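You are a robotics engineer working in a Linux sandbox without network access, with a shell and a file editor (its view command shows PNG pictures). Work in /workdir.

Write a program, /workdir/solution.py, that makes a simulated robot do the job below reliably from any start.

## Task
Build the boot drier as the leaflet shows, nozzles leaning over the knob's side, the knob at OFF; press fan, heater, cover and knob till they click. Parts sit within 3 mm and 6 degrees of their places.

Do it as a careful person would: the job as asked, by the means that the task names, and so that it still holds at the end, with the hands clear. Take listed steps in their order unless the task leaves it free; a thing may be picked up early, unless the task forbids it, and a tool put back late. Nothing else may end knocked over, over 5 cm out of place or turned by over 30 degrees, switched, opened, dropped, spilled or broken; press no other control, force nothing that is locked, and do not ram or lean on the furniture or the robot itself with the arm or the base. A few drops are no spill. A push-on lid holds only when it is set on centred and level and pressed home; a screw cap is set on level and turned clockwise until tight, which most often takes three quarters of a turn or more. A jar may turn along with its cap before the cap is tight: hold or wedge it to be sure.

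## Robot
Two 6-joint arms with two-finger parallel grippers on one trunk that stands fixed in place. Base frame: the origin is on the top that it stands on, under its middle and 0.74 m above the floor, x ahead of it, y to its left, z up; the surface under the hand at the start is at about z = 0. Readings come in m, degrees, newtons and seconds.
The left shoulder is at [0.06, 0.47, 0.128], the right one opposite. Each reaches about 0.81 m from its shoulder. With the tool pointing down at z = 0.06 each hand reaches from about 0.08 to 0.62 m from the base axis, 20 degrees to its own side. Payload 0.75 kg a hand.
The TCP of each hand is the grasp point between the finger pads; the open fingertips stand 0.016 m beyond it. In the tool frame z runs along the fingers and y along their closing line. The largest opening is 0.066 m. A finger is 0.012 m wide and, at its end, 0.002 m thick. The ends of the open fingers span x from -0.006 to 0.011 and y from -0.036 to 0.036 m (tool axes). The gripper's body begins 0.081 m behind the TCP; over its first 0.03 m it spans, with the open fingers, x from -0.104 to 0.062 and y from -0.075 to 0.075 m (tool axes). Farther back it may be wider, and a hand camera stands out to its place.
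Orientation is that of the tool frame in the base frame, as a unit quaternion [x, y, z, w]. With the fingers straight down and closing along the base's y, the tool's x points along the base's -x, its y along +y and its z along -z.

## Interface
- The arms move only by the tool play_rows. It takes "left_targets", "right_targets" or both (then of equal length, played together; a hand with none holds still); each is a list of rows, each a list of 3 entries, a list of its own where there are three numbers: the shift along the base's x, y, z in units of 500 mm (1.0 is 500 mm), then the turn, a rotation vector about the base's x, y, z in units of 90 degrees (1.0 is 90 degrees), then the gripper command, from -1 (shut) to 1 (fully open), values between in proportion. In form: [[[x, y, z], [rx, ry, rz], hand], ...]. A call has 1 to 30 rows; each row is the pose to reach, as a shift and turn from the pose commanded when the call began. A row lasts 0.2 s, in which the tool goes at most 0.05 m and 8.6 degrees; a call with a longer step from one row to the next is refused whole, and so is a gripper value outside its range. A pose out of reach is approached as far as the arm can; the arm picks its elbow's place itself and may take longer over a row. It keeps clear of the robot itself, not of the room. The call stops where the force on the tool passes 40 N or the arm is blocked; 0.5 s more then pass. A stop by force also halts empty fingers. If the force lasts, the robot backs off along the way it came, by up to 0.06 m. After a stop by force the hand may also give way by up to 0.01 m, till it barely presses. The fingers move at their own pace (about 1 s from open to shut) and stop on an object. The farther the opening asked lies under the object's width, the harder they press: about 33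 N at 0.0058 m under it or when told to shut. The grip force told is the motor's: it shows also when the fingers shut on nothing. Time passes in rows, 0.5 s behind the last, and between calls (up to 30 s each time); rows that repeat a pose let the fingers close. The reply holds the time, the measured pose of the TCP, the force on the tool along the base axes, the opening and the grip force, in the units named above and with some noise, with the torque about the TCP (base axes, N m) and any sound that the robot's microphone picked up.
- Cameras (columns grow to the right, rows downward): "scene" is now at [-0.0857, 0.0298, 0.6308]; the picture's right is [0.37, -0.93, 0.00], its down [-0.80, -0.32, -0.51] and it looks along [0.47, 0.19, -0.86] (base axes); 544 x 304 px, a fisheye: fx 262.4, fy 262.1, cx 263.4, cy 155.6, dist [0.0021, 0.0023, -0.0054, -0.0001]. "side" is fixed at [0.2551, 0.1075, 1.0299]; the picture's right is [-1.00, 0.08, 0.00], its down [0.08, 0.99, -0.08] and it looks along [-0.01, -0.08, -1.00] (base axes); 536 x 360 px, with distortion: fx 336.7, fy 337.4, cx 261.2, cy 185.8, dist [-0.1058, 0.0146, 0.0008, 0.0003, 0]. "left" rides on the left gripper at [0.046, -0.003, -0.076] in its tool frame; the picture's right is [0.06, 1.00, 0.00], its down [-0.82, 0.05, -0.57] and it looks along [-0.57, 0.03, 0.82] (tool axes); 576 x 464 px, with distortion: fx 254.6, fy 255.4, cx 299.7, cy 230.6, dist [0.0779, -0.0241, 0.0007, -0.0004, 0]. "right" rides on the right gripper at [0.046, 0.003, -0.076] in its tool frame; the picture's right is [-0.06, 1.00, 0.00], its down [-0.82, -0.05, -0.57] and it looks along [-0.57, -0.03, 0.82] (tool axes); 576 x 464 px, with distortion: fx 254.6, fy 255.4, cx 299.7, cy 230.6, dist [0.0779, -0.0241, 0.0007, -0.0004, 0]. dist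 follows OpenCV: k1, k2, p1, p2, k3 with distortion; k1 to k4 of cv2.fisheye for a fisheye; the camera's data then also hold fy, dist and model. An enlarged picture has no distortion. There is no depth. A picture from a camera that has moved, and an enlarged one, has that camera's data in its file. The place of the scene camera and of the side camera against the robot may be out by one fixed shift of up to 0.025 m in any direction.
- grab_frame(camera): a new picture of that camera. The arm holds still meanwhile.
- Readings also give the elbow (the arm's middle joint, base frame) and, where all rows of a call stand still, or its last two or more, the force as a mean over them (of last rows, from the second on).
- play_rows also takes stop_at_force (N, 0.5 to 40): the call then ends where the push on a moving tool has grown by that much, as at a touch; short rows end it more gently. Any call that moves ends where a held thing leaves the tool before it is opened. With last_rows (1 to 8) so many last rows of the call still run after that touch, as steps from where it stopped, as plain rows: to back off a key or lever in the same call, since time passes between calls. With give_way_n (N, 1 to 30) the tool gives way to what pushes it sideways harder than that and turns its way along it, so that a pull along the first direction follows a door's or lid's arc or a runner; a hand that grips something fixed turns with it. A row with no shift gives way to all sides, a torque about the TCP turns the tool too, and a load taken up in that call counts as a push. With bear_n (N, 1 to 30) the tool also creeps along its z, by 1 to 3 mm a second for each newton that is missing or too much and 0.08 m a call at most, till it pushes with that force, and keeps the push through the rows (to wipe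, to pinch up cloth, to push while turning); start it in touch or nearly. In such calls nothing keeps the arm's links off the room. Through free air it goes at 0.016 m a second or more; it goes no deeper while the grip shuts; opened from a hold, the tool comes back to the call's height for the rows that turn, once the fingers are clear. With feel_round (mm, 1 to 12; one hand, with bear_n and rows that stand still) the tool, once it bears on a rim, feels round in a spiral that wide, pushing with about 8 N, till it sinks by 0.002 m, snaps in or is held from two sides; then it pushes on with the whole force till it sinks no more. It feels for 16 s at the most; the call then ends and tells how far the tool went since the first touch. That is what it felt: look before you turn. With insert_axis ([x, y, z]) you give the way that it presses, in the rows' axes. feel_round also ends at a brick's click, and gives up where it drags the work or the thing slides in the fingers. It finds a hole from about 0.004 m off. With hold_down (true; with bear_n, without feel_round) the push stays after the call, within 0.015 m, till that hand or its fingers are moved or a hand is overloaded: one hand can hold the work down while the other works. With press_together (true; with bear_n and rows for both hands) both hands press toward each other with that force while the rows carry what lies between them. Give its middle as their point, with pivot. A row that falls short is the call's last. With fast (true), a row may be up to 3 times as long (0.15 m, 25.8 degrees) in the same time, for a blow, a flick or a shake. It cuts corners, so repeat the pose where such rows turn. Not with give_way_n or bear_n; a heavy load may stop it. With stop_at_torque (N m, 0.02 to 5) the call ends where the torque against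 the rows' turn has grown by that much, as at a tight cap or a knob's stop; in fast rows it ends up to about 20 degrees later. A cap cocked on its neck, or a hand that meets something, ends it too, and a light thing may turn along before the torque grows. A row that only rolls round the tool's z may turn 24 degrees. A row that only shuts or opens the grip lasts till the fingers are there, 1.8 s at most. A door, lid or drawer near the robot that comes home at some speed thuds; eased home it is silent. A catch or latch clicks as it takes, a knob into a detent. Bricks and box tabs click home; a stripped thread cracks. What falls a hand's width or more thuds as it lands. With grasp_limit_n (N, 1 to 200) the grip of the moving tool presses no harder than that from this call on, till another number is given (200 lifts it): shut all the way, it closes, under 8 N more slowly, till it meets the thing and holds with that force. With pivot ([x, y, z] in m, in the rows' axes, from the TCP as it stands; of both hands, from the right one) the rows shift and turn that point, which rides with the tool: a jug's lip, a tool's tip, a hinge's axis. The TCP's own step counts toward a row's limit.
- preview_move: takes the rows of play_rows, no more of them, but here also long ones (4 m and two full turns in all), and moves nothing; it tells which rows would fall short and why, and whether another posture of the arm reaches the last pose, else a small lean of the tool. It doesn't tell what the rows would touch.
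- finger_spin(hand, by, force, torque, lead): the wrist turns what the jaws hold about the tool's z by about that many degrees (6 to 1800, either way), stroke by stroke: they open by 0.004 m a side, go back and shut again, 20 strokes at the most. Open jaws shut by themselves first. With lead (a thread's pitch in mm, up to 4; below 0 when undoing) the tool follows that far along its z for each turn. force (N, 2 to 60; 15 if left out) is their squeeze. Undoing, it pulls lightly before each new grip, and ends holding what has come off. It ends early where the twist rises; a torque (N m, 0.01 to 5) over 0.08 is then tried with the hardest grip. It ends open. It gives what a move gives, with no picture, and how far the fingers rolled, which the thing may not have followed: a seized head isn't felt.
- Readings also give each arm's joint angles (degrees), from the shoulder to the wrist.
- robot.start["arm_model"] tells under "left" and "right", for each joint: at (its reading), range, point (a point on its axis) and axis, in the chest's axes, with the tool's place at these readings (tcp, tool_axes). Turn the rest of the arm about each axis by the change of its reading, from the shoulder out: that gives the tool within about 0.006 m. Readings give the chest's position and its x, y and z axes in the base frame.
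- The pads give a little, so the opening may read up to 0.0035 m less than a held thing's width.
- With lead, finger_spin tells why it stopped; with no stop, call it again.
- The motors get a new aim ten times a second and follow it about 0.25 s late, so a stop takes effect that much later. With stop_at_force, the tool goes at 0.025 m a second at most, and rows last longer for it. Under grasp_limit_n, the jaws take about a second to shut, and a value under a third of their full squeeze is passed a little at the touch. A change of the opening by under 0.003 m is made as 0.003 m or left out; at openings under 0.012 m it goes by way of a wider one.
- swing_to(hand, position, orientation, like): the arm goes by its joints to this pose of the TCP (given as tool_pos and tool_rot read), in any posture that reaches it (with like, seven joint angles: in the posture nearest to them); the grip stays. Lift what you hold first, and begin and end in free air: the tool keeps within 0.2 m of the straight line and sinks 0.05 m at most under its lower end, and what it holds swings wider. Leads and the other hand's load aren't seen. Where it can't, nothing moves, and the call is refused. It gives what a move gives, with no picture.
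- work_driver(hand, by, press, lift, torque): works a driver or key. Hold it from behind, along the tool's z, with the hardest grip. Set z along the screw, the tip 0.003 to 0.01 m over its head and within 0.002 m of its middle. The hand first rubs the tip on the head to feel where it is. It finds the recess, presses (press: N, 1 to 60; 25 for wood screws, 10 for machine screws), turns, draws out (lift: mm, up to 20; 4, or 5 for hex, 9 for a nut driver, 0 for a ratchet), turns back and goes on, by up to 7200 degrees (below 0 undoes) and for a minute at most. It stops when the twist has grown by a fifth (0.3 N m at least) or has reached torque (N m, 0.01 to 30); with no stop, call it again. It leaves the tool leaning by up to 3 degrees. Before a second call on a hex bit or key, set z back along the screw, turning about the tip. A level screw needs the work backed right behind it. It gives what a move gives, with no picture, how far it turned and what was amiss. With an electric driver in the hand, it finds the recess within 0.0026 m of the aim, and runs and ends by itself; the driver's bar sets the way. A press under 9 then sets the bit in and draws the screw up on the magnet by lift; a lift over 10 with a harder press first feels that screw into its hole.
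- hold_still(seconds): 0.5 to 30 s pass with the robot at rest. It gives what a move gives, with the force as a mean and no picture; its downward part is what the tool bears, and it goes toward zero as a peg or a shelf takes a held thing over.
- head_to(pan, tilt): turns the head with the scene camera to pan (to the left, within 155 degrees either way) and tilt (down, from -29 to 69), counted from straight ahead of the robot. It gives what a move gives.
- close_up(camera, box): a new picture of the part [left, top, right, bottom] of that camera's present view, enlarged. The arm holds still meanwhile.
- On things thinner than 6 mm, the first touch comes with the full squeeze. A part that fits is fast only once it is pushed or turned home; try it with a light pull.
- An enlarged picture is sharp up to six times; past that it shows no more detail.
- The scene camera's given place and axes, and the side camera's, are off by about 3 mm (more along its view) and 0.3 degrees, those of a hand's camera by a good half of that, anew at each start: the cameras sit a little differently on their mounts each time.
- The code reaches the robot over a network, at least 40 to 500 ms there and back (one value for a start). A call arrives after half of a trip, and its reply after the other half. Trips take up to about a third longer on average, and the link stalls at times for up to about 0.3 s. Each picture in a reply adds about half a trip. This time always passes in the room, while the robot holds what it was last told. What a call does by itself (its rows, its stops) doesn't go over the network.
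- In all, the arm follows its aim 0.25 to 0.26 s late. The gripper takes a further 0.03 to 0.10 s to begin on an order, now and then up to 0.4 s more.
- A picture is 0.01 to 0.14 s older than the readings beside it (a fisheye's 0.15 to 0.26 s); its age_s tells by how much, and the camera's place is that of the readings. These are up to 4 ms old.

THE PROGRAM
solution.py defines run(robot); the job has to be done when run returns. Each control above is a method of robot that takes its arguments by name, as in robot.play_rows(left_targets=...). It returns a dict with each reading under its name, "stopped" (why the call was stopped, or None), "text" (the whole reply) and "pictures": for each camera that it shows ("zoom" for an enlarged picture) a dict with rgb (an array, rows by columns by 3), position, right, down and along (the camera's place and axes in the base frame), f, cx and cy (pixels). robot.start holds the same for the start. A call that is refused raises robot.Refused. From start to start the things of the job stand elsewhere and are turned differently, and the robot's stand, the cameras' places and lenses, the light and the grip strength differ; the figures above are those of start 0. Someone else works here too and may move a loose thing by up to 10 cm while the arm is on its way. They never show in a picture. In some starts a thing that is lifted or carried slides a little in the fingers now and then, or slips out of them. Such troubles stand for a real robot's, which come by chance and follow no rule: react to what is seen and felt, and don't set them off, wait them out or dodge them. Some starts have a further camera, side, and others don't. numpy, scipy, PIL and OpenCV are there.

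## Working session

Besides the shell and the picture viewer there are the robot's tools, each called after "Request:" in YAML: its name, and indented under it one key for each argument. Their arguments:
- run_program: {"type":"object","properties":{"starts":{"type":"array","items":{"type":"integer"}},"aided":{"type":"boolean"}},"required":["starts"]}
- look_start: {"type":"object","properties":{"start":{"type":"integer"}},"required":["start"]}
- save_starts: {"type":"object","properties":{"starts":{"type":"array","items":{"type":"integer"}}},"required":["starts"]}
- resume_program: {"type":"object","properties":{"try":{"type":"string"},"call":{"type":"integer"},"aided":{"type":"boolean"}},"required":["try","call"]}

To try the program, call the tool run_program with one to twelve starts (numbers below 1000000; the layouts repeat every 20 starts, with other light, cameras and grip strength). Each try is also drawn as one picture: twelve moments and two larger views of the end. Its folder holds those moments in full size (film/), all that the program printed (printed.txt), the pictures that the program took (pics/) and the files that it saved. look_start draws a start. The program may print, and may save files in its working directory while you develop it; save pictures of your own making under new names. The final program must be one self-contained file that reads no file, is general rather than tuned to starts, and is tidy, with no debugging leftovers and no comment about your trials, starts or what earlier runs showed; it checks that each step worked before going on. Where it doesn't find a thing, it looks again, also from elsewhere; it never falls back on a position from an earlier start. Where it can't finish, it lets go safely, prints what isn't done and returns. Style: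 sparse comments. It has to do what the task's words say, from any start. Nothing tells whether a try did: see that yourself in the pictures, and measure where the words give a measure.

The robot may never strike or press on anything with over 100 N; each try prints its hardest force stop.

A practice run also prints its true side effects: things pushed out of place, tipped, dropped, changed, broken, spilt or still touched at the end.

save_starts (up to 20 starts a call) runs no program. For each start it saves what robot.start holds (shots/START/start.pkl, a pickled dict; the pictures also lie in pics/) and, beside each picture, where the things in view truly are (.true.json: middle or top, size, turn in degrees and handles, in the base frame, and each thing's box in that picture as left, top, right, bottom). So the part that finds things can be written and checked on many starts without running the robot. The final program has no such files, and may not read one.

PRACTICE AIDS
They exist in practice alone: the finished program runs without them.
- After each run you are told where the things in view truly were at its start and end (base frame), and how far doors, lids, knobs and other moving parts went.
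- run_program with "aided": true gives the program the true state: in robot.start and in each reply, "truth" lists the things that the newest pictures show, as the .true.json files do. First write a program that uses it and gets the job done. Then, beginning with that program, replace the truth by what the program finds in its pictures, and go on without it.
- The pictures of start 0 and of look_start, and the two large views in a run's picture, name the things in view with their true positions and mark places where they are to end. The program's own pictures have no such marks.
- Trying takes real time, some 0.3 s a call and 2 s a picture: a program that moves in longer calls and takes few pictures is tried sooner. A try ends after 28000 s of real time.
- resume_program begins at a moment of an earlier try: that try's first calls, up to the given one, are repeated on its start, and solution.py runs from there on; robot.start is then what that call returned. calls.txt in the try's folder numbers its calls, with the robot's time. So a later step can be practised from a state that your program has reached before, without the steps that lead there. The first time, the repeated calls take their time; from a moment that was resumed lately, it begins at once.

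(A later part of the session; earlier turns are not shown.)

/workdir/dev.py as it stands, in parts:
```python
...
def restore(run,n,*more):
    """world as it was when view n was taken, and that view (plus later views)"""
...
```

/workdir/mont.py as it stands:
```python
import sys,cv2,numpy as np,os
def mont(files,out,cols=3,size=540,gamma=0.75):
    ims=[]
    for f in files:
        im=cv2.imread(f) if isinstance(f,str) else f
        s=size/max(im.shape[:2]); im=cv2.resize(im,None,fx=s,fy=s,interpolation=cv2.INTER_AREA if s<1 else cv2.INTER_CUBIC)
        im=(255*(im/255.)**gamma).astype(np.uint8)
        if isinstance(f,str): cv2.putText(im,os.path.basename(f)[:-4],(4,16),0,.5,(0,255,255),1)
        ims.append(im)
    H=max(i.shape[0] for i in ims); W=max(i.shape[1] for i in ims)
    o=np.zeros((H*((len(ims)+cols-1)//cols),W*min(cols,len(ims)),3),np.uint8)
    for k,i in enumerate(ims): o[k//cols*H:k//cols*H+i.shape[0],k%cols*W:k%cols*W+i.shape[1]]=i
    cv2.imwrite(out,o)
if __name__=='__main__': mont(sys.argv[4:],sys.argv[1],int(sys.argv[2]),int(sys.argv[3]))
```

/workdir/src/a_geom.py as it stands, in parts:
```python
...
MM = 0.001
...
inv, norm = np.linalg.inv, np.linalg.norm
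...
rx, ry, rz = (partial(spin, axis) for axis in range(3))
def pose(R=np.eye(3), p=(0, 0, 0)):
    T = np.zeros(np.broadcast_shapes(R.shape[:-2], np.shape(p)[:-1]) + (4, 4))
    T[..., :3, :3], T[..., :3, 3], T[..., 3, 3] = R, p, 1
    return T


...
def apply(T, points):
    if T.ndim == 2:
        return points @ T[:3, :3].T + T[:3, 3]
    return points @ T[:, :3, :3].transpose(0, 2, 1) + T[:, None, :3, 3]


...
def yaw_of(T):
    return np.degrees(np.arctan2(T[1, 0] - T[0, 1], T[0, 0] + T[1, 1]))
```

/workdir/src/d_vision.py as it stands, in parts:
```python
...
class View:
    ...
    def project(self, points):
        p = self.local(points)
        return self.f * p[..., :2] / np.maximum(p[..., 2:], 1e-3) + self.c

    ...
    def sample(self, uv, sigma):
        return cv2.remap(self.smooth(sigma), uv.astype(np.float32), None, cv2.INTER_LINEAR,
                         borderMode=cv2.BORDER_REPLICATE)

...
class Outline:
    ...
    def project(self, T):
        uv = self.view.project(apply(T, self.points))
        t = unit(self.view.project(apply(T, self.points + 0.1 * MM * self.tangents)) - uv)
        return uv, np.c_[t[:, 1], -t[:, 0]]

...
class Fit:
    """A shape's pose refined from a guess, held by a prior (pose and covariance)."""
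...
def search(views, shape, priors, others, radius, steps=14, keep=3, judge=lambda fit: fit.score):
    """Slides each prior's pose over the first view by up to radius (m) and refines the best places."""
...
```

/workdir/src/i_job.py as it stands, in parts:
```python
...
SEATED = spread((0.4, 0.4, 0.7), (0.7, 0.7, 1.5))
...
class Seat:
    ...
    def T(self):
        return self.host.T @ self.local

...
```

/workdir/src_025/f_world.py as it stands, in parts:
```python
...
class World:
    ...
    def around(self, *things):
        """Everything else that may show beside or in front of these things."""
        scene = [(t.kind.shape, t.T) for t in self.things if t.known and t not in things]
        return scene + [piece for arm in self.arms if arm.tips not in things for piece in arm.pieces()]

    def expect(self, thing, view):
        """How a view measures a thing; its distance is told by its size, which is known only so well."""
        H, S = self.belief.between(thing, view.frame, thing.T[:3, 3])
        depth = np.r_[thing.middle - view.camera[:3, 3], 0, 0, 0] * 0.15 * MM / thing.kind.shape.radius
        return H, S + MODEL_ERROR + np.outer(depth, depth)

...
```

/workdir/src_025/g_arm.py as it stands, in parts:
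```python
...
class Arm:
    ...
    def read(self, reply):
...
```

Request:
run_program:
  starts: [53,54,55,73,74,75,105,106,107,108,109,110]

```text
start 53: the program ran to its end; ended at 1321 s after 813 calls; force stops 0; side effects: none; picture: runs/025_start53/film.png
truly, at the start (base frame, m): drier case middle [0.271, -0.025, 0.034], turned -90.0 degrees; air filter middle [0.36, 0.14, 0.024], turned -90.0 degrees; air tube middle [0.348, -0.303, 0.061], turned -45.0 degrees; toe nozzle middle [0.341, 0.277, 0.04], turned 135.0 degrees; air tube middle [0.274, -0.3, 0.061], turned -10.0 degrees; toe nozzle middle [0.178, -0.314, 0.04], turned 85.0 degrees; fan wheel middle [0.167, 0.155, 0.021], turned -5.0 degrees; heater block middle [0.272, 0.126, 0.015], turned -173.0 degrees; drier cover middle [0.29, -0.215, 0.022], turned 0.0 degrees; timer knob middle [0.148, 0.272, 0.014], turned 126.0 degrees; drier kit board middle [0.29, -0.025, 0.008], turned -90.0 degrees; drier leaflet middle [0.541, -0.003, 0.133], turned -89.0 degrees
truly, at the end (base frame, m): drier case middle [0.27, -0.027, 0.034], turned -90.0 degrees; air filter middle [0.294, 0.045, 0.036], turned 90.0 degrees; air tube middle [0.294, -0.087, 0.12], turned 90.0 degrees; toe nozzle middle [0.284, 0.033, 0.189], turned -90.0 degrees; air tube middle [0.294, 0.033, 0.12], turned 90.0 degrees; toe nozzle middle [0.284, -0.087, 0.189], turned -90.0 degrees; fan wheel middle [0.294, -0.019, 0.039], turned -150.0 degrees; heater block middle [0.294, -0.089, 0.035], turned -90.0 degrees; drier cover middle [0.294, -0.027, 0.071], turned -90.0 degrees; timer knob middle [0.224, -0.086, 0.049], turned -92.0 degrees
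The boot drier is built.
fil? fil fan? + fan hea cov tub tub noz noz kno? + kno calls 813 pics 245 sim 1316 real 1977

start 54: the program ran to its end; ended at 1191 s after 707 calls; force stops 0; side effects: none; picture: runs/025_start54/film.png
truly, at the start (base frame, m): drier case middle [0.271, -0.025, 0.034], turned -90.0 degrees; air filter middle [0.36, 0.14, 0.024], turned -90.0 degrees; air tube middle [0.395, -0.291, 0.061], turned 169.0 degrees; toe nozzle middle [0.341, 0.277, 0.04], turned 50.0 degrees; air tube middle [0.087, -0.078, 0.014], turned 78.0 degrees; toe nozzle middle [0.18, -0.3, 0.04], turned 87.0 degrees; fan wheel middle [0.189, 0.174, 0.021], turned -10.0 degrees; heater block middle [0.401, 0.208, 0.015], turned -24.0 degrees; drier cover middle [0.29, -0.215, 0.022], turned 0.0 degrees; timer knob middle [0.262, 0.12, 0.015], turned 160.0 degrees; drier kit board middle [0.29, -0.025, 0.008], turned -90.0 degrees; drier leaflet middle [0.559, -0.052, 0.133], turned -92.0 degrees
truly, at the end (base frame, m): drier case middle [0.27, -0.024, 0.034], turned -90.0 degrees; air filter middle [0.294, 0.048, 0.036], turned 90.0 degrees; air tube middle [0.294, 0.036, 0.12], turned -90.0 degrees; toe nozzle middle [0.284, 0.037, 0.189], turned -90.0 degrees; air tube middle [0.295, -0.085, 0.12], turned 90.0 degrees; toe nozzle middle [0.284, -0.085, 0.189], turned -90.0 degrees; fan wheel middle [0.295, -0.016, 0.039], turned 60.0 degrees; heater block middle [0.295, -0.086, 0.035], turned -90.0 degrees; drier cover middle [0.295, -0.024, 0.071], turned 90.0 degrees; timer knob middle [0.225, -0.084, 0.049], turned -90.0 degrees
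Trouble: the fan isn't where it was
The boot drier is built.
fil fan hea cov tub tub noz noz kno calls 707 pics 210 sim 1186 real 1809

start 55: the program ran to its end; ended at 993 s after 657 calls; force stops 0; side effects: none; picture: runs/025_start55/film.png
truly, at the start (base frame, m): drier case middle [0.245, 0.054, 0.032], turned 175.0 degrees; air filter middle [0.41, 0.19, 0.024], turned -90.0 degrees; air tube middle [0.435, -0.256, 0.061], turned -175.0 degrees; toe nozzle middle [0.405, 0.32, 0.04], turned -90.0 degrees; air tube middle [0.294, -0.268, 0.061], turned 47.0 degrees; toe nozzle middle [0.207, -0.263, 0.04], turned -28.0 degrees; fan wheel middle [0.194, 0.278, 0.019], turned -83.0 degrees; heater block middle [0.302, 0.232, 0.015], turned 178.0 degrees; drier cover middle [0.37, -0.135, 0.022], turned -164.0 degrees; timer knob middle [0.249, 0.165, 0.015], turned 5.0 degrees; drier kit board middle [0.34, 0.025, 0.008], turned -90.0 degrees; drier leaflet middle [0.613, 0.026, 0.133], turned -87.0 degrees
truly, at the end (base frame, m): drier case middle [0.244, 0.054, 0.032], turned 175.0 degrees; air filter middle [0.314, 0.024, 0.036], turned -5.0 degrees; air tube middle [0.181, 0.035, 0.118], turned 175.0 degrees; toe nozzle middle [0.181, 0.045, 0.187], turned 175.0 degrees; air tube middle [0.301, 0.025, 0.12], turned 175.0 degrees; toe nozzle middle [0.3, 0.034, 0.189], turned 175.0 degrees; fan wheel middle [0.25, 0.029, 0.037], turned 175.0 degrees; heater block middle [0.181, 0.035, 0.033], turned 175.0 degrees; drier cover middle [0.242, 0.03, 0.07], turned 175.0 degrees; timer knob middle [0.188, 0.104, 0.047], turned 174.0 degrees
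The boot drier is built.
fil fan hea cov tub tub noz noz kno calls 657 pics 196 sim 990 real 1578

start 73: the program ran to its end; ended at 1134 s after 675 calls; force stops 0; side effects: none; picture: runs/025_start73/film.png
truly, at the start (base frame, m): drier case middle [0.27, -0.025, 0.034], turned -90.0 degrees; air filter middle [0.36, 0.14, 0.024], turned -90.0 degrees; air tube middle [0.348, -0.303, 0.061], turned -45.0 degrees; toe nozzle middle [0.341, 0.277, 0.04], turned 134.0 degrees; air tube middle [0.274, -0.3, 0.061], turned -10.0 degrees; toe nozzle middle [0.178, -0.314, 0.04], turned 85.0 degrees; fan wheel middle [0.167, 0.155, 0.021], turned -5.0 degrees; heater block middle [0.272, 0.125, 0.015], turned -173.0 degrees; drier cover middle [0.29, -0.215, 0.022], turned 0.0 degrees; timer knob middle [0.148, 0.272, 0.014], turned 126.0 degrees; drier leaflet middle [0.541, -0.004, 0.133], turned -89.0 degrees; drier kit board middle [0.29, -0.025, 0.008], turned -90.0 degrees
truly, at the end (base frame, m): drier case middle [0.27, -0.025, 0.034], turned -90.0 degrees; air filter middle [0.294, 0.048, 0.036], turned -90.0 degrees; air tube middle [0.294, -0.086, 0.12], turned 90.0 degrees; toe nozzle middle [0.284, 0.036, 0.189], turned -90.0 degrees; air tube middle [0.294, 0.035, 0.12], turned -90.0 degrees; toe nozzle middle [0.283, -0.086, 0.189], turned -90.0 degrees; fan wheel middle [0.295, -0.017, 0.039], turned -150.0 degrees; heater block middle [0.294, -0.087, 0.035], turned 90.0 degrees; drier cover middle [0.295, -0.025, 0.071], turned 90.0 degrees; timer knob middle [0.224, -0.085, 0.049], turned -90.0 degrees
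The boot drier is built.
fil fan hea cov tub tub noz noz kno? + kno calls 675 pics 194 sim 1128 real 1652

start 74: the program ran to its end; ended at 1217 s after 707 calls; force stops 0; side effects: none; picture: runs/025_start74/film.png
truly, at the start (base frame, m): drier case middle [0.271, -0.025, 0.034], turned -90.0 degrees; air filter middle [0.36, 0.14, 0.024], turned -90.0 degrees; air tube middle [0.395, -0.291, 0.061], turned 169.0 degrees; toe nozzle middle [0.341, 0.277, 0.04], turned 50.0 degrees; air tube middle [0.087, -0.078, 0.014], turned 78.0 degrees; toe nozzle middle [0.18, -0.3, 0.04], turned 87.0 degrees; fan wheel middle [0.189, 0.174, 0.021], turned -10.0 degrees; heater block middle [0.401, 0.208, 0.015], turned -24.0 degrees; drier cover middle [0.29, -0.215, 0.022], turned 0.0 degrees; timer knob middle [0.262, 0.12, 0.015], turned 160.0 degrees; drier kit board middle [0.29, -0.025, 0.008], turned -90.0 degrees; drier leaflet middle [0.559, -0.052, 0.133], turned -92.0 degrees
truly, at the end (base frame, m): drier case middle [0.27, -0.024, 0.034], turned -90.0 degrees; air filter middle [0.293, 0.048, 0.036], turned 90.0 degrees; air tube middle [0.294, 0.035, 0.12], turned -89.0 degrees; toe nozzle middle [0.283, 0.035, 0.189], turned -89.0 degrees; air tube middle [0.294, -0.084, 0.12], turned 90.0 degrees; toe nozzle middle [0.284, -0.084, 0.189], turned -90.0 degrees; fan wheel middle [0.294, -0.016, 0.039], turned 90.0 degrees; heater block middle [0.294, -0.086, 0.035], turned -90.0 degrees; drier cover middle [0.294, -0.024, 0.071], turned 90.0 degrees; timer knob middle [0.224, -0.085, 0.049], turned -90.0 degrees
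The boot drier is built.
fil fan hea cov tub tub noz noz kno calls 707 pics 201 sim 1211 real 1895

start 75: the program ran to its end; ended at 1253 s after 699 calls; force stops 0; side effects: none; picture: runs/025_start75/film.png
truly, at the start (base frame, m): drier case middle [0.244, 0.055, 0.032], turned 175.0 degrees; air filter middle [0.41, 0.19, 0.024], turned -90.0 degrees; air tube middle [0.435, -0.256, 0.061], turned -175.0 degrees; toe nozzle middle [0.405, 0.32, 0.04], turned -90.0 degrees; air tube middle [0.294, -0.268, 0.061], turned 47.0 degrees; toe nozzle middle [0.207, -0.263, 0.04], turned -28.0 degrees; fan wheel middle [0.194, 0.278, 0.019], turned -83.0 degrees; heater block middle [0.302, 0.232, 0.015], turned 178.0 degrees; drier cover middle [0.37, -0.135, 0.022], turned -164.0 degrees; timer knob middle [0.249, 0.165, 0.015], turned 6.0 degrees; drier kit board middle [0.34, 0.025, 0.008], turned -90.0 degrees; drier leaflet middle [0.613, 0.026, 0.133], turned -87.0 degrees
truly, at the end (base frame, m): drier case middle [0.244, 0.054, 0.032], turned 175.0 degrees; air filter middle [0.313, 0.024, 0.035], turned -5.0 degrees; air tube middle [0.18, 0.035, 0.118], turned 175.0 degrees; toe nozzle middle [0.179, 0.045, 0.187], turned 175.0 degrees; air tube middle [0.299, 0.024, 0.12], turned 175.0 degrees; toe nozzle middle [0.299, 0.034, 0.189], turned 175.0 degrees; fan wheel middle [0.249, 0.029, 0.037], turned 175.0 degrees; heater block middle [0.18, 0.035, 0.033], turned -5.0 degrees; drier cover middle [0.241, 0.029, 0.07], turned 175.0 degrees; timer knob middle [0.187, 0.104, 0.047], turned 173.0 degrees
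Trouble: the heater isn't where it was
The boot drier is built.
fil fan hea cov tub tub noz noz kno calls 699 pics 216 sim 1244 real 1839

start 105: the program ran to its end; ended at 1170 s after 666 calls; force stops 0; side effects: none; picture: runs/025_start105/film.png
truly, at the start (base frame, m): drier case middle [0.27, -0.026, 0.034], turned -15.0 degrees; air filter middle [0.36, 0.14, 0.024], turned -90.0 degrees; air tube middle [0.399, -0.327, 0.061], turned -18.0 degrees; toe nozzle middle [0.388, 0.212, 0.04], turned -3.0 degrees; air tube middle [0.287, -0.321, 0.061], turned -19.0 degrees; toe nozzle middle [0.182, -0.323, 0.04], turned 105.0 degrees; fan wheel middle [0.208, 0.178, 0.021], turned 19.0 degrees; heater block middle [0.206, 0.255, 0.015], turned -165.0 degrees; drier cover middle [0.29, -0.215, 0.022], turned 0.0 degrees; timer knob middle [0.293, 0.219, 0.015], turned 161.0 degrees; drier kit board middle [0.29, -0.025, 0.008], turned -90.0 degrees; drier leaflet middle [0.557, 0.065, 0.133], turned -95.0 degrees
truly, at the end (base frame, m): drier case middle [0.27, -0.025, 0.034], turned -15.0 degrees; air filter middle [0.206, 0.018, 0.036], turned -15.0 degrees; air tube middle [0.334, -0.017, 0.12], turned -15.0 degrees; toe nozzle middle [0.215, 0.005, 0.189], turned -15.0 degrees; air tube middle [0.218, 0.014, 0.12], turned -15.0 degrees; toe nozzle middle [0.33, -0.027, 0.189], turned -15.0 degrees; fan wheel middle [0.268, 0.001, 0.039], turned -135.0 degrees; heater block middle [0.336, -0.017, 0.035], turned -15.0 degrees; drier cover middle [0.276, -0.001, 0.071], turned -15.0 degrees; timer knob middle [0.316, -0.084, 0.049], turned -14.0 degrees
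Trouble: stopped in row 7 (left hand): the held thing left the tool; the commanded pose is now the measured one
The boot drier is built.
fil fan hea cov tub tub noz noz kno calls 666 pics 204 sim 1163 real 1746

start 106: the program ran to its end; ended at 1118 s after 670 calls; force stops 0; side effects: none; picture: runs/025_start106/film.png
truly, at the start (base frame, m): drier case middle [0.32, 0.025, 0.034], turned -90.0 degrees; air filter middle [0.41, 0.19, 0.024], turned -90.0 degrees; air tube middle [0.43, -0.28, 0.061], turned -90.0 degrees; toe nozzle middle [0.295, 0.327, 0.04], turned -89.0 degrees; air tube middle [0.367, -0.266, 0.061], turned 123.0 degrees; toe nozzle middle [0.223, -0.26, 0.04], turned 32.0 degrees; fan wheel middle [0.273, 0.191, 0.021], turned -24.0 degrees; heater block middle [0.426, 0.248, 0.015], turned -176.0 degrees; drier cover middle [0.38, -0.155, 0.022], turned 5.0 degrees; timer knob middle [0.22, 0.27, 0.015], turned -65.0 degrees; drier kit board middle [0.34, 0.025, 0.008], turned -90.0 degrees; drier leaflet middle [0.615, -0.001, 0.133], turned -89.0 degrees
truly, at the end (base frame, m): drier case middle [0.32, 0.025, 0.034], turned -90.0 degrees; air filter middle [0.344, 0.097, 0.036], turned 90.0 degrees; air tube middle [0.344, -0.035, 0.12], turned -91.0 degrees; toe nozzle middle [0.335, 0.084, 0.189], turned -90.0 degrees; air tube middle [0.345, 0.084, 0.12], turned -90.0 degrees; toe nozzle middle [0.334, -0.035, 0.189], turned -91.0 degrees; fan wheel middle [0.344, 0.033, 0.039], turned 180.0 degrees; heater block middle [0.344, -0.037, 0.035], turned 90.0 degrees; drier cover middle [0.344, 0.025, 0.071], turned -90.0 degrees; timer knob middle [0.274, -0.035, 0.049], turned -90.0 degrees
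The boot drier is built.
fil fan hea? + hea cov tub tub noz noz kno calls 670 pics 197 sim 1112 real 1759

start 107: the program ran to its end; ended at 1148 s after 633 calls; force stops 0; side effects: none; picture: runs/025_start107/film.png
truly, at the start (base frame, m): drier case middle [0.269, 0.081, 0.032], turned -170.0 degrees; air filter middle [0.41, 0.19, 0.024], turned -90.0 degrees; air tube middle [0.357, -0.256, 0.061], turned 117.0 degrees; toe nozzle middle [0.366, 0.32, 0.04], turned 25.0 degrees; air tube middle [0.137, -0.157, 0.018], turned -10.0 degrees; toe nozzle middle [0.26, -0.28, 0.04], turned -90.0 degrees; fan wheel middle [0.285, 0.22, 0.021], turned -90.0 degrees; heater block middle [0.41, 0.25, 0.023], turned -90.0 degrees; drier cover middle [0.355, -0.105, 0.022], turned 175.0 degrees; timer knob middle [0.211, 0.22, 0.015], turned 79.0 degrees; drier kit board middle [0.34, 0.025, 0.008], turned -90.0 degrees; drier leaflet middle [0.617, -0.047, 0.133], turned -89.0 degrees
truly, at the end (base frame, m): drier case middle [0.268, 0.081, 0.032], turned -170.0 degrees; air filter middle [0.343, 0.07, 0.036], turned -170.0 degrees; air tube middle [0.33, 0.068, 0.12], turned -170.0 degrees; toe nozzle middle [0.327, 0.077, 0.189], turned -170.0 degrees; air tube middle [0.212, 0.047, 0.118], turned -170.0 degrees; toe nozzle middle [0.209, 0.056, 0.187], turned -170.0 degrees; fan wheel middle [0.28, 0.059, 0.038], turned -20.0 degrees; heater block middle [0.211, 0.047, 0.033], turned -170.0 degrees; drier cover middle [0.272, 0.057, 0.07], turned -170.0 degrees; timer knob middle [0.201, 0.116, 0.047], turned -171.0 degrees
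The boot drier is built.
fil fan hea cov tub tub noz noz kno calls 633 pics 183 sim 1139 real 1688

start 108: the program ran to its end; ended at 1470 s after 895 calls; force stops 0; side effects: none; picture: runs/025_start108/film.png
truly, at the start (base frame, m): drier case middle [0.253, 0.03, 0.032], turned 4.0 degrees; air filter middle [0.41, 0.19, 0.024], turned -90.0 degrees; air tube middle [0.395, -0.256, 0.061], turned 90.0 degrees; toe nozzle middle [0.441, 0.318, 0.04], turned -35.0 degrees; air tube middle [0.339, -0.282, 0.061], turned 57.0 degrees; toe nozzle middle [0.212, -0.253, 0.04], turned -80.0 degrees; fan wheel middle [0.193, 0.318, 0.019], turned 118.0 degrees; heater block middle [0.281, 0.226, 0.015], turned -176.0 degrees; drier cover middle [0.34, -0.165, 0.022], turned 0.0 degrees; timer knob middle [0.329, 0.317, 0.015], turned 95.0 degrees; drier kit board middle [0.34, 0.025, 0.008], turned -90.0 degrees; drier leaflet middle [0.611, 0.072, 0.133], turned -86.0 degrees
truly, at the end (base frame, m): drier case middle [0.253, 0.029, 0.032], turned 3.0 degrees; air filter middle [0.179, 0.049, 0.033], turned -177.0 degrees; air tube middle [0.309, 0.057, 0.12], turned -177.0 degrees; toe nozzle middle [0.308, 0.047, 0.189], turned 3.0 degrees; air tube middle [0.19, 0.05, 0.118], turned -177.0 degrees; toe nozzle middle [0.189, 0.04, 0.187], turned 3.0 degrees; fan wheel middle [0.243, 0.053, 0.037], turned 33.0 degrees; heater block middle [0.313, 0.057, 0.035], turned 3.0 degrees; drier cover middle [0.251, 0.053, 0.07], turned 3.0 degrees; timer knob middle [0.315, -0.013, 0.049], turned 4.0 degrees
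Trouble: stopped in row 6 (left hand): the held thing left the tool; the commanded pose is now the measured one
Trouble: no way to hold the tube
Trouble: no way to hold the tube
Trouble: no way to hold the tube
Trouble: no way to hold the tube
Trouble: no way to hold the tube
Trouble: no way to hold the tube
Trouble: no way to hold the tube
Trouble: no way to hold the tube
Trouble: no way to hold the tube
Trouble: no way to hold the tube
Trouble: no way to hold the tube
Trouble: no way to hold the tube
Not done: tube, nozzle
fil fan hea cov tub tub noz? noz noz kno calls 895 pics 357 sim 1463 real 2176

start 109: the program ran to its end; ended at 1311 s after 709 calls; force stops 0; side effects: none; picture: runs/025_start109/film.png
truly, at the start (base frame, m): drier case middle [0.32, 0.025, 0.034], turned -90.0 degrees; air filter middle [0.41, 0.19, 0.024], turned -90.0 degrees; air tube middle [0.387, -0.274, 0.061], turned -109.0 degrees; toe nozzle middle [0.44, 0.31, 0.04], turned -63.0 degrees; air tube middle [0.324, -0.278, 0.061], turned -55.0 degrees; toe nozzle middle [0.194, -0.283, 0.038], turned 9.0 degrees; fan wheel middle [0.334, 0.262, 0.021], turned 172.0 degrees; heater block middle [0.198, 0.131, 0.014], turned -180.0 degrees; drier cover middle [0.34, -0.165, 0.022], turned 0.0 degrees; timer knob middle [0.304, 0.328, 0.015], turned 0.0 degrees; drier kit board middle [0.34, 0.025, 0.008], turned -90.0 degrees; drier leaflet middle [0.595, 0.113, 0.133], turned -90.0 degrees
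truly, at the end (base frame, m): drier case middle [0.32, 0.025, 0.034], turned -90.0 degrees; air filter middle [0.345, 0.097, 0.036], turned -90.0 degrees; air tube middle [0.345, 0.084, 0.12], turned 91.0 degrees; toe nozzle middle [0.334, 0.084, 0.189], turned -89.0 degrees; air tube middle [0.344, -0.036, 0.12], turned 90.0 degrees; toe nozzle middle [0.334, -0.036, 0.189], turned -90.0 degrees; fan wheel middle [0.345, 0.032, 0.039], turned 180.0 degrees; heater block middle [0.345, -0.038, 0.035], turned -90.0 degrees; drier cover middle [0.345, 0.024, 0.071], turned -90.0 degrees; timer knob middle [0.275, -0.035, 0.049], turned -91.0 degrees
The boot drier is built.
fil fan hea cov tub tub noz noz kno calls 709 pics 209 sim 1302 real 1887

start 110: the program ran to its end; ended at 1028 s after 673 calls; force stops 0; side effects: none; picture: runs/025_start110/film.png
truly, at the start (base frame, m): drier case middle [0.32, 0.025, 0.034], turned -90.0 degrees; air filter middle [0.41, 0.19, 0.024], turned -90.0 degrees; air tube middle [0.254, -0.285, 0.061], turned 5.0 degrees; toe nozzle middle [0.339, 0.326, 0.04], turned 27.0 degrees; air tube middle [0.132, -0.203, 0.014], turned -69.0 degrees; toe nozzle middle [0.164, -0.016, 0.018], turned -60.0 degrees; fan wheel middle [0.314, 0.249, 0.021], turned -179.0 degrees; heater block middle [0.41, 0.25, 0.023], turned -90.0 degrees; drier cover middle [0.34, -0.165, 0.022], turned 0.0 degrees; timer knob middle [0.223, 0.286, 0.015], turned 27.0 degrees; drier kit board middle [0.34, 0.025, 0.008], turned -90.0 degrees; drier leaflet middle [0.618, 0.048, 0.133], turned -90.0 degrees
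truly, at the end (base frame, m): drier case middle [0.32, 0.025, 0.034], turned -90.0 degrees; air filter middle [0.344, 0.097, 0.036], turned 90.0 degrees; air tube middle [0.345, 0.085, 0.12], turned -90.0 degrees; toe nozzle middle [0.334, 0.084, 0.189], turned -90.0 degrees; air tube middle [0.344, -0.035, 0.12], turned -92.0 degrees; toe nozzle middle [0.334, -0.034, 0.189], turned -92.0 degrees; fan wheel middle [0.345, 0.033, 0.039], turned -61.0 degrees; heater block middle [0.345, -0.037, 0.035], turned 90.0 degrees; drier cover middle [0.345, 0.025, 0.071], turned -90.0 degrees; timer knob middle [0.275, -0.035, 0.049], turned -96.0 degrees
Trouble: stopped in row 5 (right hand): the held thing left the tool; the commanded pose is now the measured one
The boot drier is built.
fil fan hea cov tub tub noz noz kno calls 673 pics 204 sim 1023 real 1598
```

```bash
cd /workdir; n=$(grep -n "PICK .* knob" runs/025_start110/log.txt | head -1 | cut -d: -f1); sed -n "$n,\$p" runs/025_start110/log.txt | grep -E "knob|sight|glide|bear|TEXT|grip|in hand" | cut -c1-140 | tail -62
```

```text
595 930 PICK left knob 30 lean 19 [227.8 285.   15.7] tilt 1
596 932   grip 46 -> 45.8 [ 0.4 -0.4  1.1]
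599 938    obs v176 knob True 0.75 129 [-1.5 -0.5 -1.8 -0.2 -0.1  0.4] 
600 941   glide l [  1.1   2.  -28.8  -0.5  -0.7   0.3] err [-0.2  0.1 -0.2 -0.  -0.1  0. ] F [ 0.3  0.4 -0.2] 
602 942    obs v177 knob True 0.74 176 [ 0.7 -0.5 -1.  -0.   0.   0.1] 
603 945   glide l [  0.8  -0.5 -15.4   0.    0.1   0.1] err [ 1.1  0.8  0.2 -0.1  0.  -0.1] F [-0.5  0.8 -0.8] 
605 946    obs v178 knob True 0.74 197 [ 0.4 -0.2 -0.1  0.  -0.   0.1] 
606 947   glide l [-0.8 -0.8 -3.3  0.1 -0.   0.1] err [ 0.3 -0.6  0.7 -0.  -0.4  0.3] F [-0.2  1.2  2.5] 
607 949   grip 0 -> 29.0 [-4.6  0.7  5.2]
608 951   glide l [ 0.  0. 14.  0.  0.  0.] err [-0.9  0.6 -1.   0.  -0.2  0.3] F [ 0.9  0.4 -2.9] 
609 954   glide l [ 0.  0. 31.  0.  0.  0.] err [ 0.6  0.4 -2.1  0.1 -0.3 -0.1] F [ 0.3 -1.1 -0.7] 
612 955    obs v179 knob True 0.56 152 [ 0.1 -0.9 -0.3 -0.   0.2 -0.6] 
612 955  in hand [ 1.1  0.1  1.6 -0.  -0.   0.6]
612 955 INSERT knob lean 20
617 965    obs v181 knob True 0.55 156 [ 0.3 -0.1 -0.8  0.2  0.1 -0.1] 
617 965  sight [ 2.5 -1.1 29.1 -1.3  0.1  0.5]
618 968   glide l [ 0.8  2.5 -9.4 -0.1 -1.3 -0.5] err [-0.1 -0.4 -0.6 -0.1 -0.1 -0. ] F [-0.3 -0.1 -2. ] 
621 969    obs v183 knob True 0.59 170 [ 0.  -0.  -0.5  0.2  0.2 -0.1] 
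621 969  sight [ 0.3 -0.6 19.5 -0.2 -0.1 -0.2]
622 971   glide l [ 0.5  0.2 -5.7  0.  -0.2  0.2] err [-1.  -0.3  0.6 -0.   0.1 -0.1] F [-0.6  1.6 -0.5] 
625 972    obs v185 knob True 0.61 175 [-0.   0.  -0.4  0.2  0.2 -0.1] 
625 972  sight [ 0.3 -1.1 14.6 -0.2  0.1 -0.3]
626 974   glide l [ 1.1  0.3 -1.8 -0.1 -0.2  0.3] err [-0.2 -0.2 -0.4  0.1  0.1  0. ] F [ 0.8 -1.2 -1.3] 
629 975    obs v187 knob True 0.61 175 [-0.   0.  -0.4  0.1  0.1 -0.1] 
629 975  sight [ 0.1 -0.2 12.5 -0.2  0.2 -0. ]
629 975  bear 11
630 977   glide l [ 0.1  0.1 -2.5 -0.2 -0.2  0. ] err [ 0.4  0.8 -0.5  0.2 -0.   0.1] F [ 1.3 -4.1  0.9] push 0
631 978   glide l [-0.4 -0.8 -2.5 -0.2  0.  -0.1] err [-0.3  0.3 -0.7 -0.1  0.2  0.1] F [ 0.8 -1.8  1.6] push 0
632 979   glide l [ 0.  -0.  -2.5  0.1 -0.2 -0.1] err [-0.4  0.1 -0.2 -0.1  0.1  0. ] F [-0.7  1.   0.9] push 0
633 980   glide l [ 0.  -0.  -2.5  0.1 -0.1 -0. ] err [ 0.1  0.2  1.1 -0.2  0.   0. ] F [ 0.3 -0.9  1.6] push 0
634 982   glide l [ 0.  -0.  -2.5  0.2 -0.  -0. ] err [ 0.2  0.2  1.4 -0.2 -0.1 -0. ] F [ 1.  -1.9  1.4] push 0
635 983   glide l [ 0.  -0.  -2.5  0.2  0.1  0. ] err [ 0.3 -0.1  1.6 -0.1  0.  -0. ] F [-1.8  4.8  1.5] push 0
636 984   glide l [ 0.  -0.  -1.   0.1 -0.   0. ] err [ 0.   0.1  0.9 -0.1  0.2 -0. ] F [-0.5  1.7  4.9] push 5
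637 985   glide l [ 0.  -0.  -1.   0.1 -0.2  0. ] err [-0.2 -0.2  0.2 -0.3  0.2 -0.1] F [ 0.4 -1.   9.2] push 8
638 986   glide l [ 0.  -0.  -1.   0.3 -0.2  0.1] err [-0.1  0.3  1.  -0.2  0.1  0.3] F [0.3 0.  9.3] push 11
639 988   glide l [ 0.  -0.  -1.   0.2 -0.1 -0.3] err [ 0.1  0.   1.  -0.2  0.1  0.1] F [ 2.4 -2.4 11.9] push 14
643 990    obs v189 knob True 0.63 182 [-0.1  0.  -0.5  0.  -0.1 -0.2] 
643 990  sight [-0.3 -0.5  0.  -0.3 -0.3 -0.4]
643 990  bear 21.912000000000003
644 992   glide l [ 0.3 -0.4 -2.5  0.4 -0.4  0.2] err [-0.2  0.6  2.6 -0.1 -0.3 -0.1] F [-0.3  5.2  0.6] push 0
645 994   glide l [ 0.  -0.  -1.   0.1  0.3  0.1] err [ 0.1  0.1  0.7 -0.2  0.1  0.1] F [-1.1  1.6  4.5] push 5
646 995   glide l [ 0.  -0.  -1.   0.2 -0.1 -0.1] err [-0.1  0.3  1.  -0.2  0.1  0.1] F [1.3 0.9 7.1] push 8
647 996   glide l [ 0.  -0.  -1.   0.2 -0.1 -0.1] err [ 0.2 -0.1  0.3 -0.2  0.1 -0. ] F [ 1.1 -2.1  9.2] push 12
648 997   glide l [ 0.  -0.  -1.   0.2 -0.1  0. ] err [ 0.   0.1  1.  -0.3  0.2  0.2] F [ 1.5 -1.5 11. ] push 15
649 998 TEXT play_rows [] None snap
649 998   glide l [ 0.  -0.  -1.   0.3 -0.2 -0.2] err [ 0.2 -0.2  0.2 -0.3  0.3 -0.1] F [ 4.5 -6.5 12.4] push 19
651 1002   grip 39 -> 38.9 [-0.3  0.6 -1.1]
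652 1005   glide l [ 0.  0. 31.  0.  0.  0.] err [-0.2  0.1  1.1 -0.1 -0.1 -0. ] F [ 0.3 -1.2 -0.2] 
655 1006  sight 
655 1006    obs v191 knob True 0.75 154 [-0.1 -0.1 -2.6  0.   0.3 -2.7] 
655 1006    obs v192 knob True 0.68 20 [-1.9 -0.4  3.4  0.2  1.   0.3] 
655 1006 SEATED knob snap True done True [ 0.4 -0.1 -0.3 -1.1  0.1 -2.4]
673 1023    obs v204 knob True 0.77 189 [ 5.9 -0.6 -9.   0.3  0.2 -0.5] 
673 1023 END knob [ 0.3 -0.1 -0.3 -1.3  0.3 -2.9]
```

```bash
cd /workdir && n=$(grep -n "SEATED knob" runs/025_start108/log.txt | head -1 | cut -d: -f1); grep -E "SEATED (tube|nozzle)" runs/025_start108/log.txt | cut -c1-140; sed -n "$n,$((n+26))p" runs/025_start108/log.txt | cut -c1-140; grep END runs/025_start108/log.txt
```

```text
379 696 SEATED tube snap False done True [-0.1 -0.1  0.2  0.1  0.1  0. ]
448 811 SEATED tube snap False done True [ 0.   0.4  0.   0.2  0.3 -0.1]
511 920 SEATED nozzle snap False done False [ 0.2  0.1  2.7  0.1 -0.3 -1.1]
567 1016 SEATED nozzle snap False done True [ 0.1  0.3  0.6  0.1 -0.2  0.1]
618 1107 SEATED nozzle snap False done True [-0.2  0.4 -0.1  0.1 -0.3 -0.6]
714 1294 SEATED knob snap True done True [ 0.  -0.1 -0.2 -0.2  0.7 -0.5]
715 1303   swing r 1 [  0.1 -36.4 111.9  -0.2 104.4   0. ] err [ 0.1  0.1 -0.  -0.2 -0.1  0. ]
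721 1305    obs v216 case+ True 0.60 1109 [ 0.2 -0.2 -0.2 -0.2  0.  -0.1] 
725 1305    obs v220 cover True 0.69 269 [-0.2  0.2  0.1 -0.  -0.  -0. ] 
726 1305    obs v221 tube True 0.47 79 [ 0.   0.9 15.4  0.5 -0.7  0.4] JUMP from 0.31
727 1305    obs v222 tube True 0.78 54 [ 0.9  0.6 -1.1  0.2  0.   0.4] 
728 1305    obs v223 nozzle True 0.59 415 [  1.2   0.8 -14.7  -0.4   0.4  -0.3] JUMP from 0.21
729 1305    obs v224 nozzle True 0.64 378 [ 0.1  0.1 -0.  -0.1 -0.   0. ] 
730 1305    obs v225 knob True 0.70 169 [ 6.5 -0.3 -8.7 -0.   0.1  0.1] 
730 1305 SURVEY []
730 1305 TROUBLE ('no way to hold the tube',)
736 1320    obs v228 case+ True 0.62 1085 [-0.2 -0.3  0.2 -0.1 -0.  -0. ] 
737 1320    obs v229 tube True 0.56 56 [ 0.9  0.8 -0.3  0.1 -0.1  1.1] 
741 1320    obs v233 cover True 0.69 256 [-0.6 -0.7 -0.2  0.   0.  -0.2] 
742 1320    obs v234 tube True 0.78 72 [ 0.7  0.6 -0.9  0.2  0.   0.3] 
743 1320    obs v235 nozzle True 0.59 421 [-0.1 -0.2 -0.2  0.1  0.  -0.2] 
744 1320    obs v236 nozzle True 0.64 379 [ 0.1  0.2  0.  -0.1  0.   0. ] 
745 1320    obs v237 knob True 0.70 169 [ 6.1 -0.4 -8.4  0.   0.1  0.1] 
745 1320 SURVEY []
745 1320 TROUBLE ('no way to hold the tube',)
751 1334    obs v240 case+ True 0.62 1064 [-0.2 -0.3  0.2 -0.1  0.  -0.1] 
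752 1334    obs v241 tube True 0.64 74 [ 0.6  0.5 -1.2 -0.1  0.1  0.8] 
756 1334    obs v245 cover True 0.75 264 [ 0.4 -0.3 -0.   0.   0.  -0.3] 
757 1334    obs v246 tube True 0.74 69 [ 0.   0.1 -0.   0.1 -0.   0.2] 
758 1334    obs v247 nozzle True 0.59 419 [-0.1 -0.1  0.1  0.1  0.  -0.2] 
759 1334    obs v248 nozzle True 0.63 374 [ 0.2  0.3 -0.1 -0.1  0.   0. ] 
760 1334    obs v249 knob True 0.70 169 [ 5.8 -0.4 -8.1  0.   0.   0. ] 
895 1463 END filter [-0.   0.3 -0.2 -0.2  0.  -0. ]
895 1463 END fan [-0.1 -0.   0.2 -0.1  0.  -0.6]
895 1463 END heater [ 0.  -0.1  0.1 -0.   0.1 -0. ]
895 1463 END cover [-0.   0.1 -0.2 -0.3 -0.1  0.1]
895 1463 END tube [-0.2  1.3  0.7  0.8  0.3  1.2]
895 1463 END nozzle [ -0.2  -0.1 -12.7   0.3  -0.1  -2.3]
895 1463 END nozzle [-0.1  0.6 -0.  -0.  -0.2 -1. ]
895 1463 END knob [ 0.2  0.  -0.4  0.   1.1 -0. ]
```

```bash
cd /workdir && cat dev.py sh.py | head -60; cat > k3.py <<'E'
from dev import *
import re,sys
def angle(view,T):
    angles = np.arange(-60, 60, 0.5)
    points = apply(pose(rz(angles)), np.array([(-r, 0, 18.4) for r in range(6, 13)]) * MM)
    logs = np.log(view.sample(view.project(points @ T[:3, :3].T + T[:3, 3]), 1.0) + 8)
    red = (logs[..., 0] - logs[..., 1]).mean(1); red-=np.median(red)
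    w=np.maximum(red-0.5*red.max(),0); return w@angles/w.sum(), red.max()
for run in sys.argv[1:]:
    log=open(f'runs/{run}/log.txt').read()
    log=log[re.search(r'PICK \w+ knob',log).start():]
    out=[]
    for m in re.finditer(r'obs v(\d+) knob (\w+)|(INSERT|SEATED|SET|PICK|PRESS)',log):
        if m[3]: out.append(m[3][:3]); continue
        r=restore(run,int(m[1])); w,view=r[0],r[1]
        k=w.knob; S=w.expect(k,view)[1]
        fit=Fit([view],k.kind.shape,k.T,w.around(k),(k.T,S),(6,4,3,2,1.5))
        a,c=angle(view,fit.T)
        out.append('%s%s:%.1f'%('h' if view.frame is w.eye else 'c',m[1],a+yaw_of(inv(k.T)@fit.T)))
    print(run,' '.join(out))
E
python3 k3.py 025_start110 025_start53 025_start54 025_start75 025_start105 023_start52 023_start100 023_start102
```

```text
import glob,pickle,time,sys,os
for f in sorted(glob.glob('/workdir/src/*.py')): exec(compile(open(f).read(),f,'exec'))
from mont import mont
np.set_printoptions(precision=2,suppress=True,linewidth=180)
def camof(p):
    u,_,v=np.linalg.svd(np.c_[p['right'],p['down'],p['along']]); return pose(u@v,p['position'])
def draw(view,shape,T,others=(),s=2,img=None,col=None):
    im=cv2.resize(view.rgb[:,:,::-1],None,fx=s,fy=s,interpolation=cv2.INTER_CUBIC) if img is None else img
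    o=Outline(view,shape,T,others,700)
    if len(o.points)<2: return im
    uv,n=o.project(T); off,rate=o.match(T,2)
    for p,of,r in zip(uv,off,rate):
        cv2.circle(im,tuple(np.round(((p+.5)*s-.5)*8).astype(int).tolist()),int(6*s),col or((0,255,0) if abs(of)<1.2 and r>.25 else (255,0,255)),-1,cv2.LINE_AA,3)
    return im
U=np.array([1e3,1e3,1e3,1,1,1])
import json
def truth(start):
    best=[]
    for c in('side','scene'):
        t=json.load(open('/workdir/shots/%d/pics/000_%s.true.json'%(start%20,c)))['things']
        best+=[x for x in t if not any(x['name']==y['name'] and x['centre']==y['centre'] for y in best)]
    return best
import zlib
_SN={}
class _R:
    start=pickle.load(open('/workdir/shots/0/start.pkl','rb'))
def snaps(run):
    if run not in _SN:
        f=open(glob.glob('/workdir/runs/%s/snaps.bin'%run)[0],'rb'); _SN[run]=out=[]
        try:
            while 1: out.append(pickle.load(f))
        except EOFError: pass
    return _SN[run]
def restore(run,n,*more):
    """world as it was when view n was taken, and that view (plus later views)"""
    w=Builder(_R); fr=w.belief.frames; get=lambda n: pickle.loads(zlib.decompress(snaps(run)[n-1])); s=get(n); at_=lambda i: None if i is None else fr[i]
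    w.belief.P=s['P']; w.balance=s['balance']; PAINT['table']=s['table']; w.lens=dict(s['lens'],rgb=_R.start['pictures']['scene']['rgb'])
    for f,(local,parent,known) in zip(fr,s['frames']):
        f.local,f.parent=local,at_(parent)
        if known is not None: f.known=known
    for a,(q,off,gap,width,held,mount,opening) in zip(w.arms,s['arms']):
        a.joints.offsets=off; a.joints.set(q); a.gap,a.width,a.held,a.mount,a.opening=gap,width,at_(held),mount,opening
    for x,(p,sn,j) in zip(w.seats,s['seats']): x.part,x.snapped,x.jammed=at_(p),sn,j
    w.belief.refresh(); vs=[]
    for k in (n,*more):
        s=get(k); vs.append(View(dict(s['pic'],rgb=cv2.imdecode(np.frombuffer(s['pic']['jpg'],np.uint8),1)),fr[s['frame']]))
    return (w,*vs)
import sys
from mont import mont
run=sys.argv[1]; ns=[int(x) for x in sys.argv[2:]]
import glob,os
d=glob.glob('runs/'+run)[0]
mont([f for n in ns for f in ['%s/v%03d.jpg'%(d,n)] if os.path.exists(f)],'v/m.png',min(3,len(ns)) if len(ns)!=4 else 2,500 if len(ns)>4 else 600)
025_start110 PIC c176:0.3 c177:0.6 c178:0.3 c179:-0.9 INS c181:-3.8 c183:-3.4 c185:-3.2 c187:-2.8 c189:-3.3 c191:-5.1 h192:16.3 SEA h204:-1.9
025_start53 PIC c207:1.6 c208:0.0 c209:-0.0 c210:-0.3 h211:-5.7 INS c212:0.4 c214:0.4 c216:0.3 c218:0.4 c220:0.3 c222:0.3 c224:-1.6 SEA PRE c232:58.5 SEA h245:-0.6
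025_start54 PIC c180:0.8 c181:0.5 c182:0.2 c183:0.6 h184:-0.4 INS c185:0.1 c187:0.2 c189:0.3 c191:0.3 c193:0.3 c195:0.1 c197:-0.0 SEA h210:0.1
025_start75 PIC c182:-0.1 c183:-0.7 c184:-0.8 c185:-0.7 h186:-57.6 SET c187:0.0 h188:-2.6 c189:1.3 PIC c190:1.3 c191:1.0 c192:0.3 c193:1.7 h194:-2.1 INS c195:-0.3 h196:-2.4 c197:-0.7 h198:-2.5 c199:-0.8 h200:-1.8 c201:-1.4 h202:-1.2 c203:-1.6 h204:-1.9 SEA h216:-0.3
025_start105 PIC c170:-0.3 c171:-0.2 c172:-0.1 c173:0.6 h174:0.1 SET c175:0.1 c177:-0.6 PIC c178:0.3 c179:0.1 c180:0.2 c181:0.2 INS c183:0.1 h184:-1.9 c185:0.1 h186:-1.8 c187:0.4 h188:-1.5 c189:0.3 h190:-1.7 c191:1.2 h192:0.5 SEA h204:0.2
023_start52 PIC c176:-1.9 c177:0.1 c178:-0.2 c179:0.1 SET c181:-0.2 c183:-1.0 PIC c184:1.2 c185:0.7 c186:0.6 c187:0.5 h188:-0.3 SET c189:0.5 h190:11.1 c191:0.3 PIC c192:0.5 c193:0.0 c194:-0.1 c195:1.5 h196:-6.1 h196:-6.1 SET c197:1.5 h198:-5.9 h198:-5.9 c199:-16.5 c199:-16.5 PIC c200:-0.4 c201:-0.1 c202:-0.3 c203:0.2 h204:38.7 INS c205:-0.0 h206:-10.0 c207:-0.3 h208:-38.0 c209:-0.3 h210:-43.8 c211:-0.2 h212:15.0 c213:-1.0 h214:45.6 c215:-1.5 h216:32.9 SEA h228:6.7
023_start100 PIC c158:44.0 h163:52.3 h164:53.4 PIC c173:-1.0 c174:-0.4 c175:-0.3 c176:0.8 SET c178:-0.0 c180:0.2 PIC h184:0.8 PIC h196:0.6 PIC c205:1.4 c206:1.9 c207:3.4 c208:4.6 INS c210:8.2 c210:8.2 h211:-44.3 INS c212:2.1 h213:-57.6 c214:0.8 c216:0.9 c218:-1.9 c220:0.1 SEA
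023_start102 PIC c157:-0.2 c158:0.0 c159:-0.1 c160:-0.1 INS c162:0.2 h163:-0.9 c164:0.1 h165:-1.2 c166:-0.1 h167:-1.1 c168:0.1 h169:-0.9 c170:-0.6 h171:-0.7 c172:-0.4 h173:-1.5 SEA h185:-0.5
```

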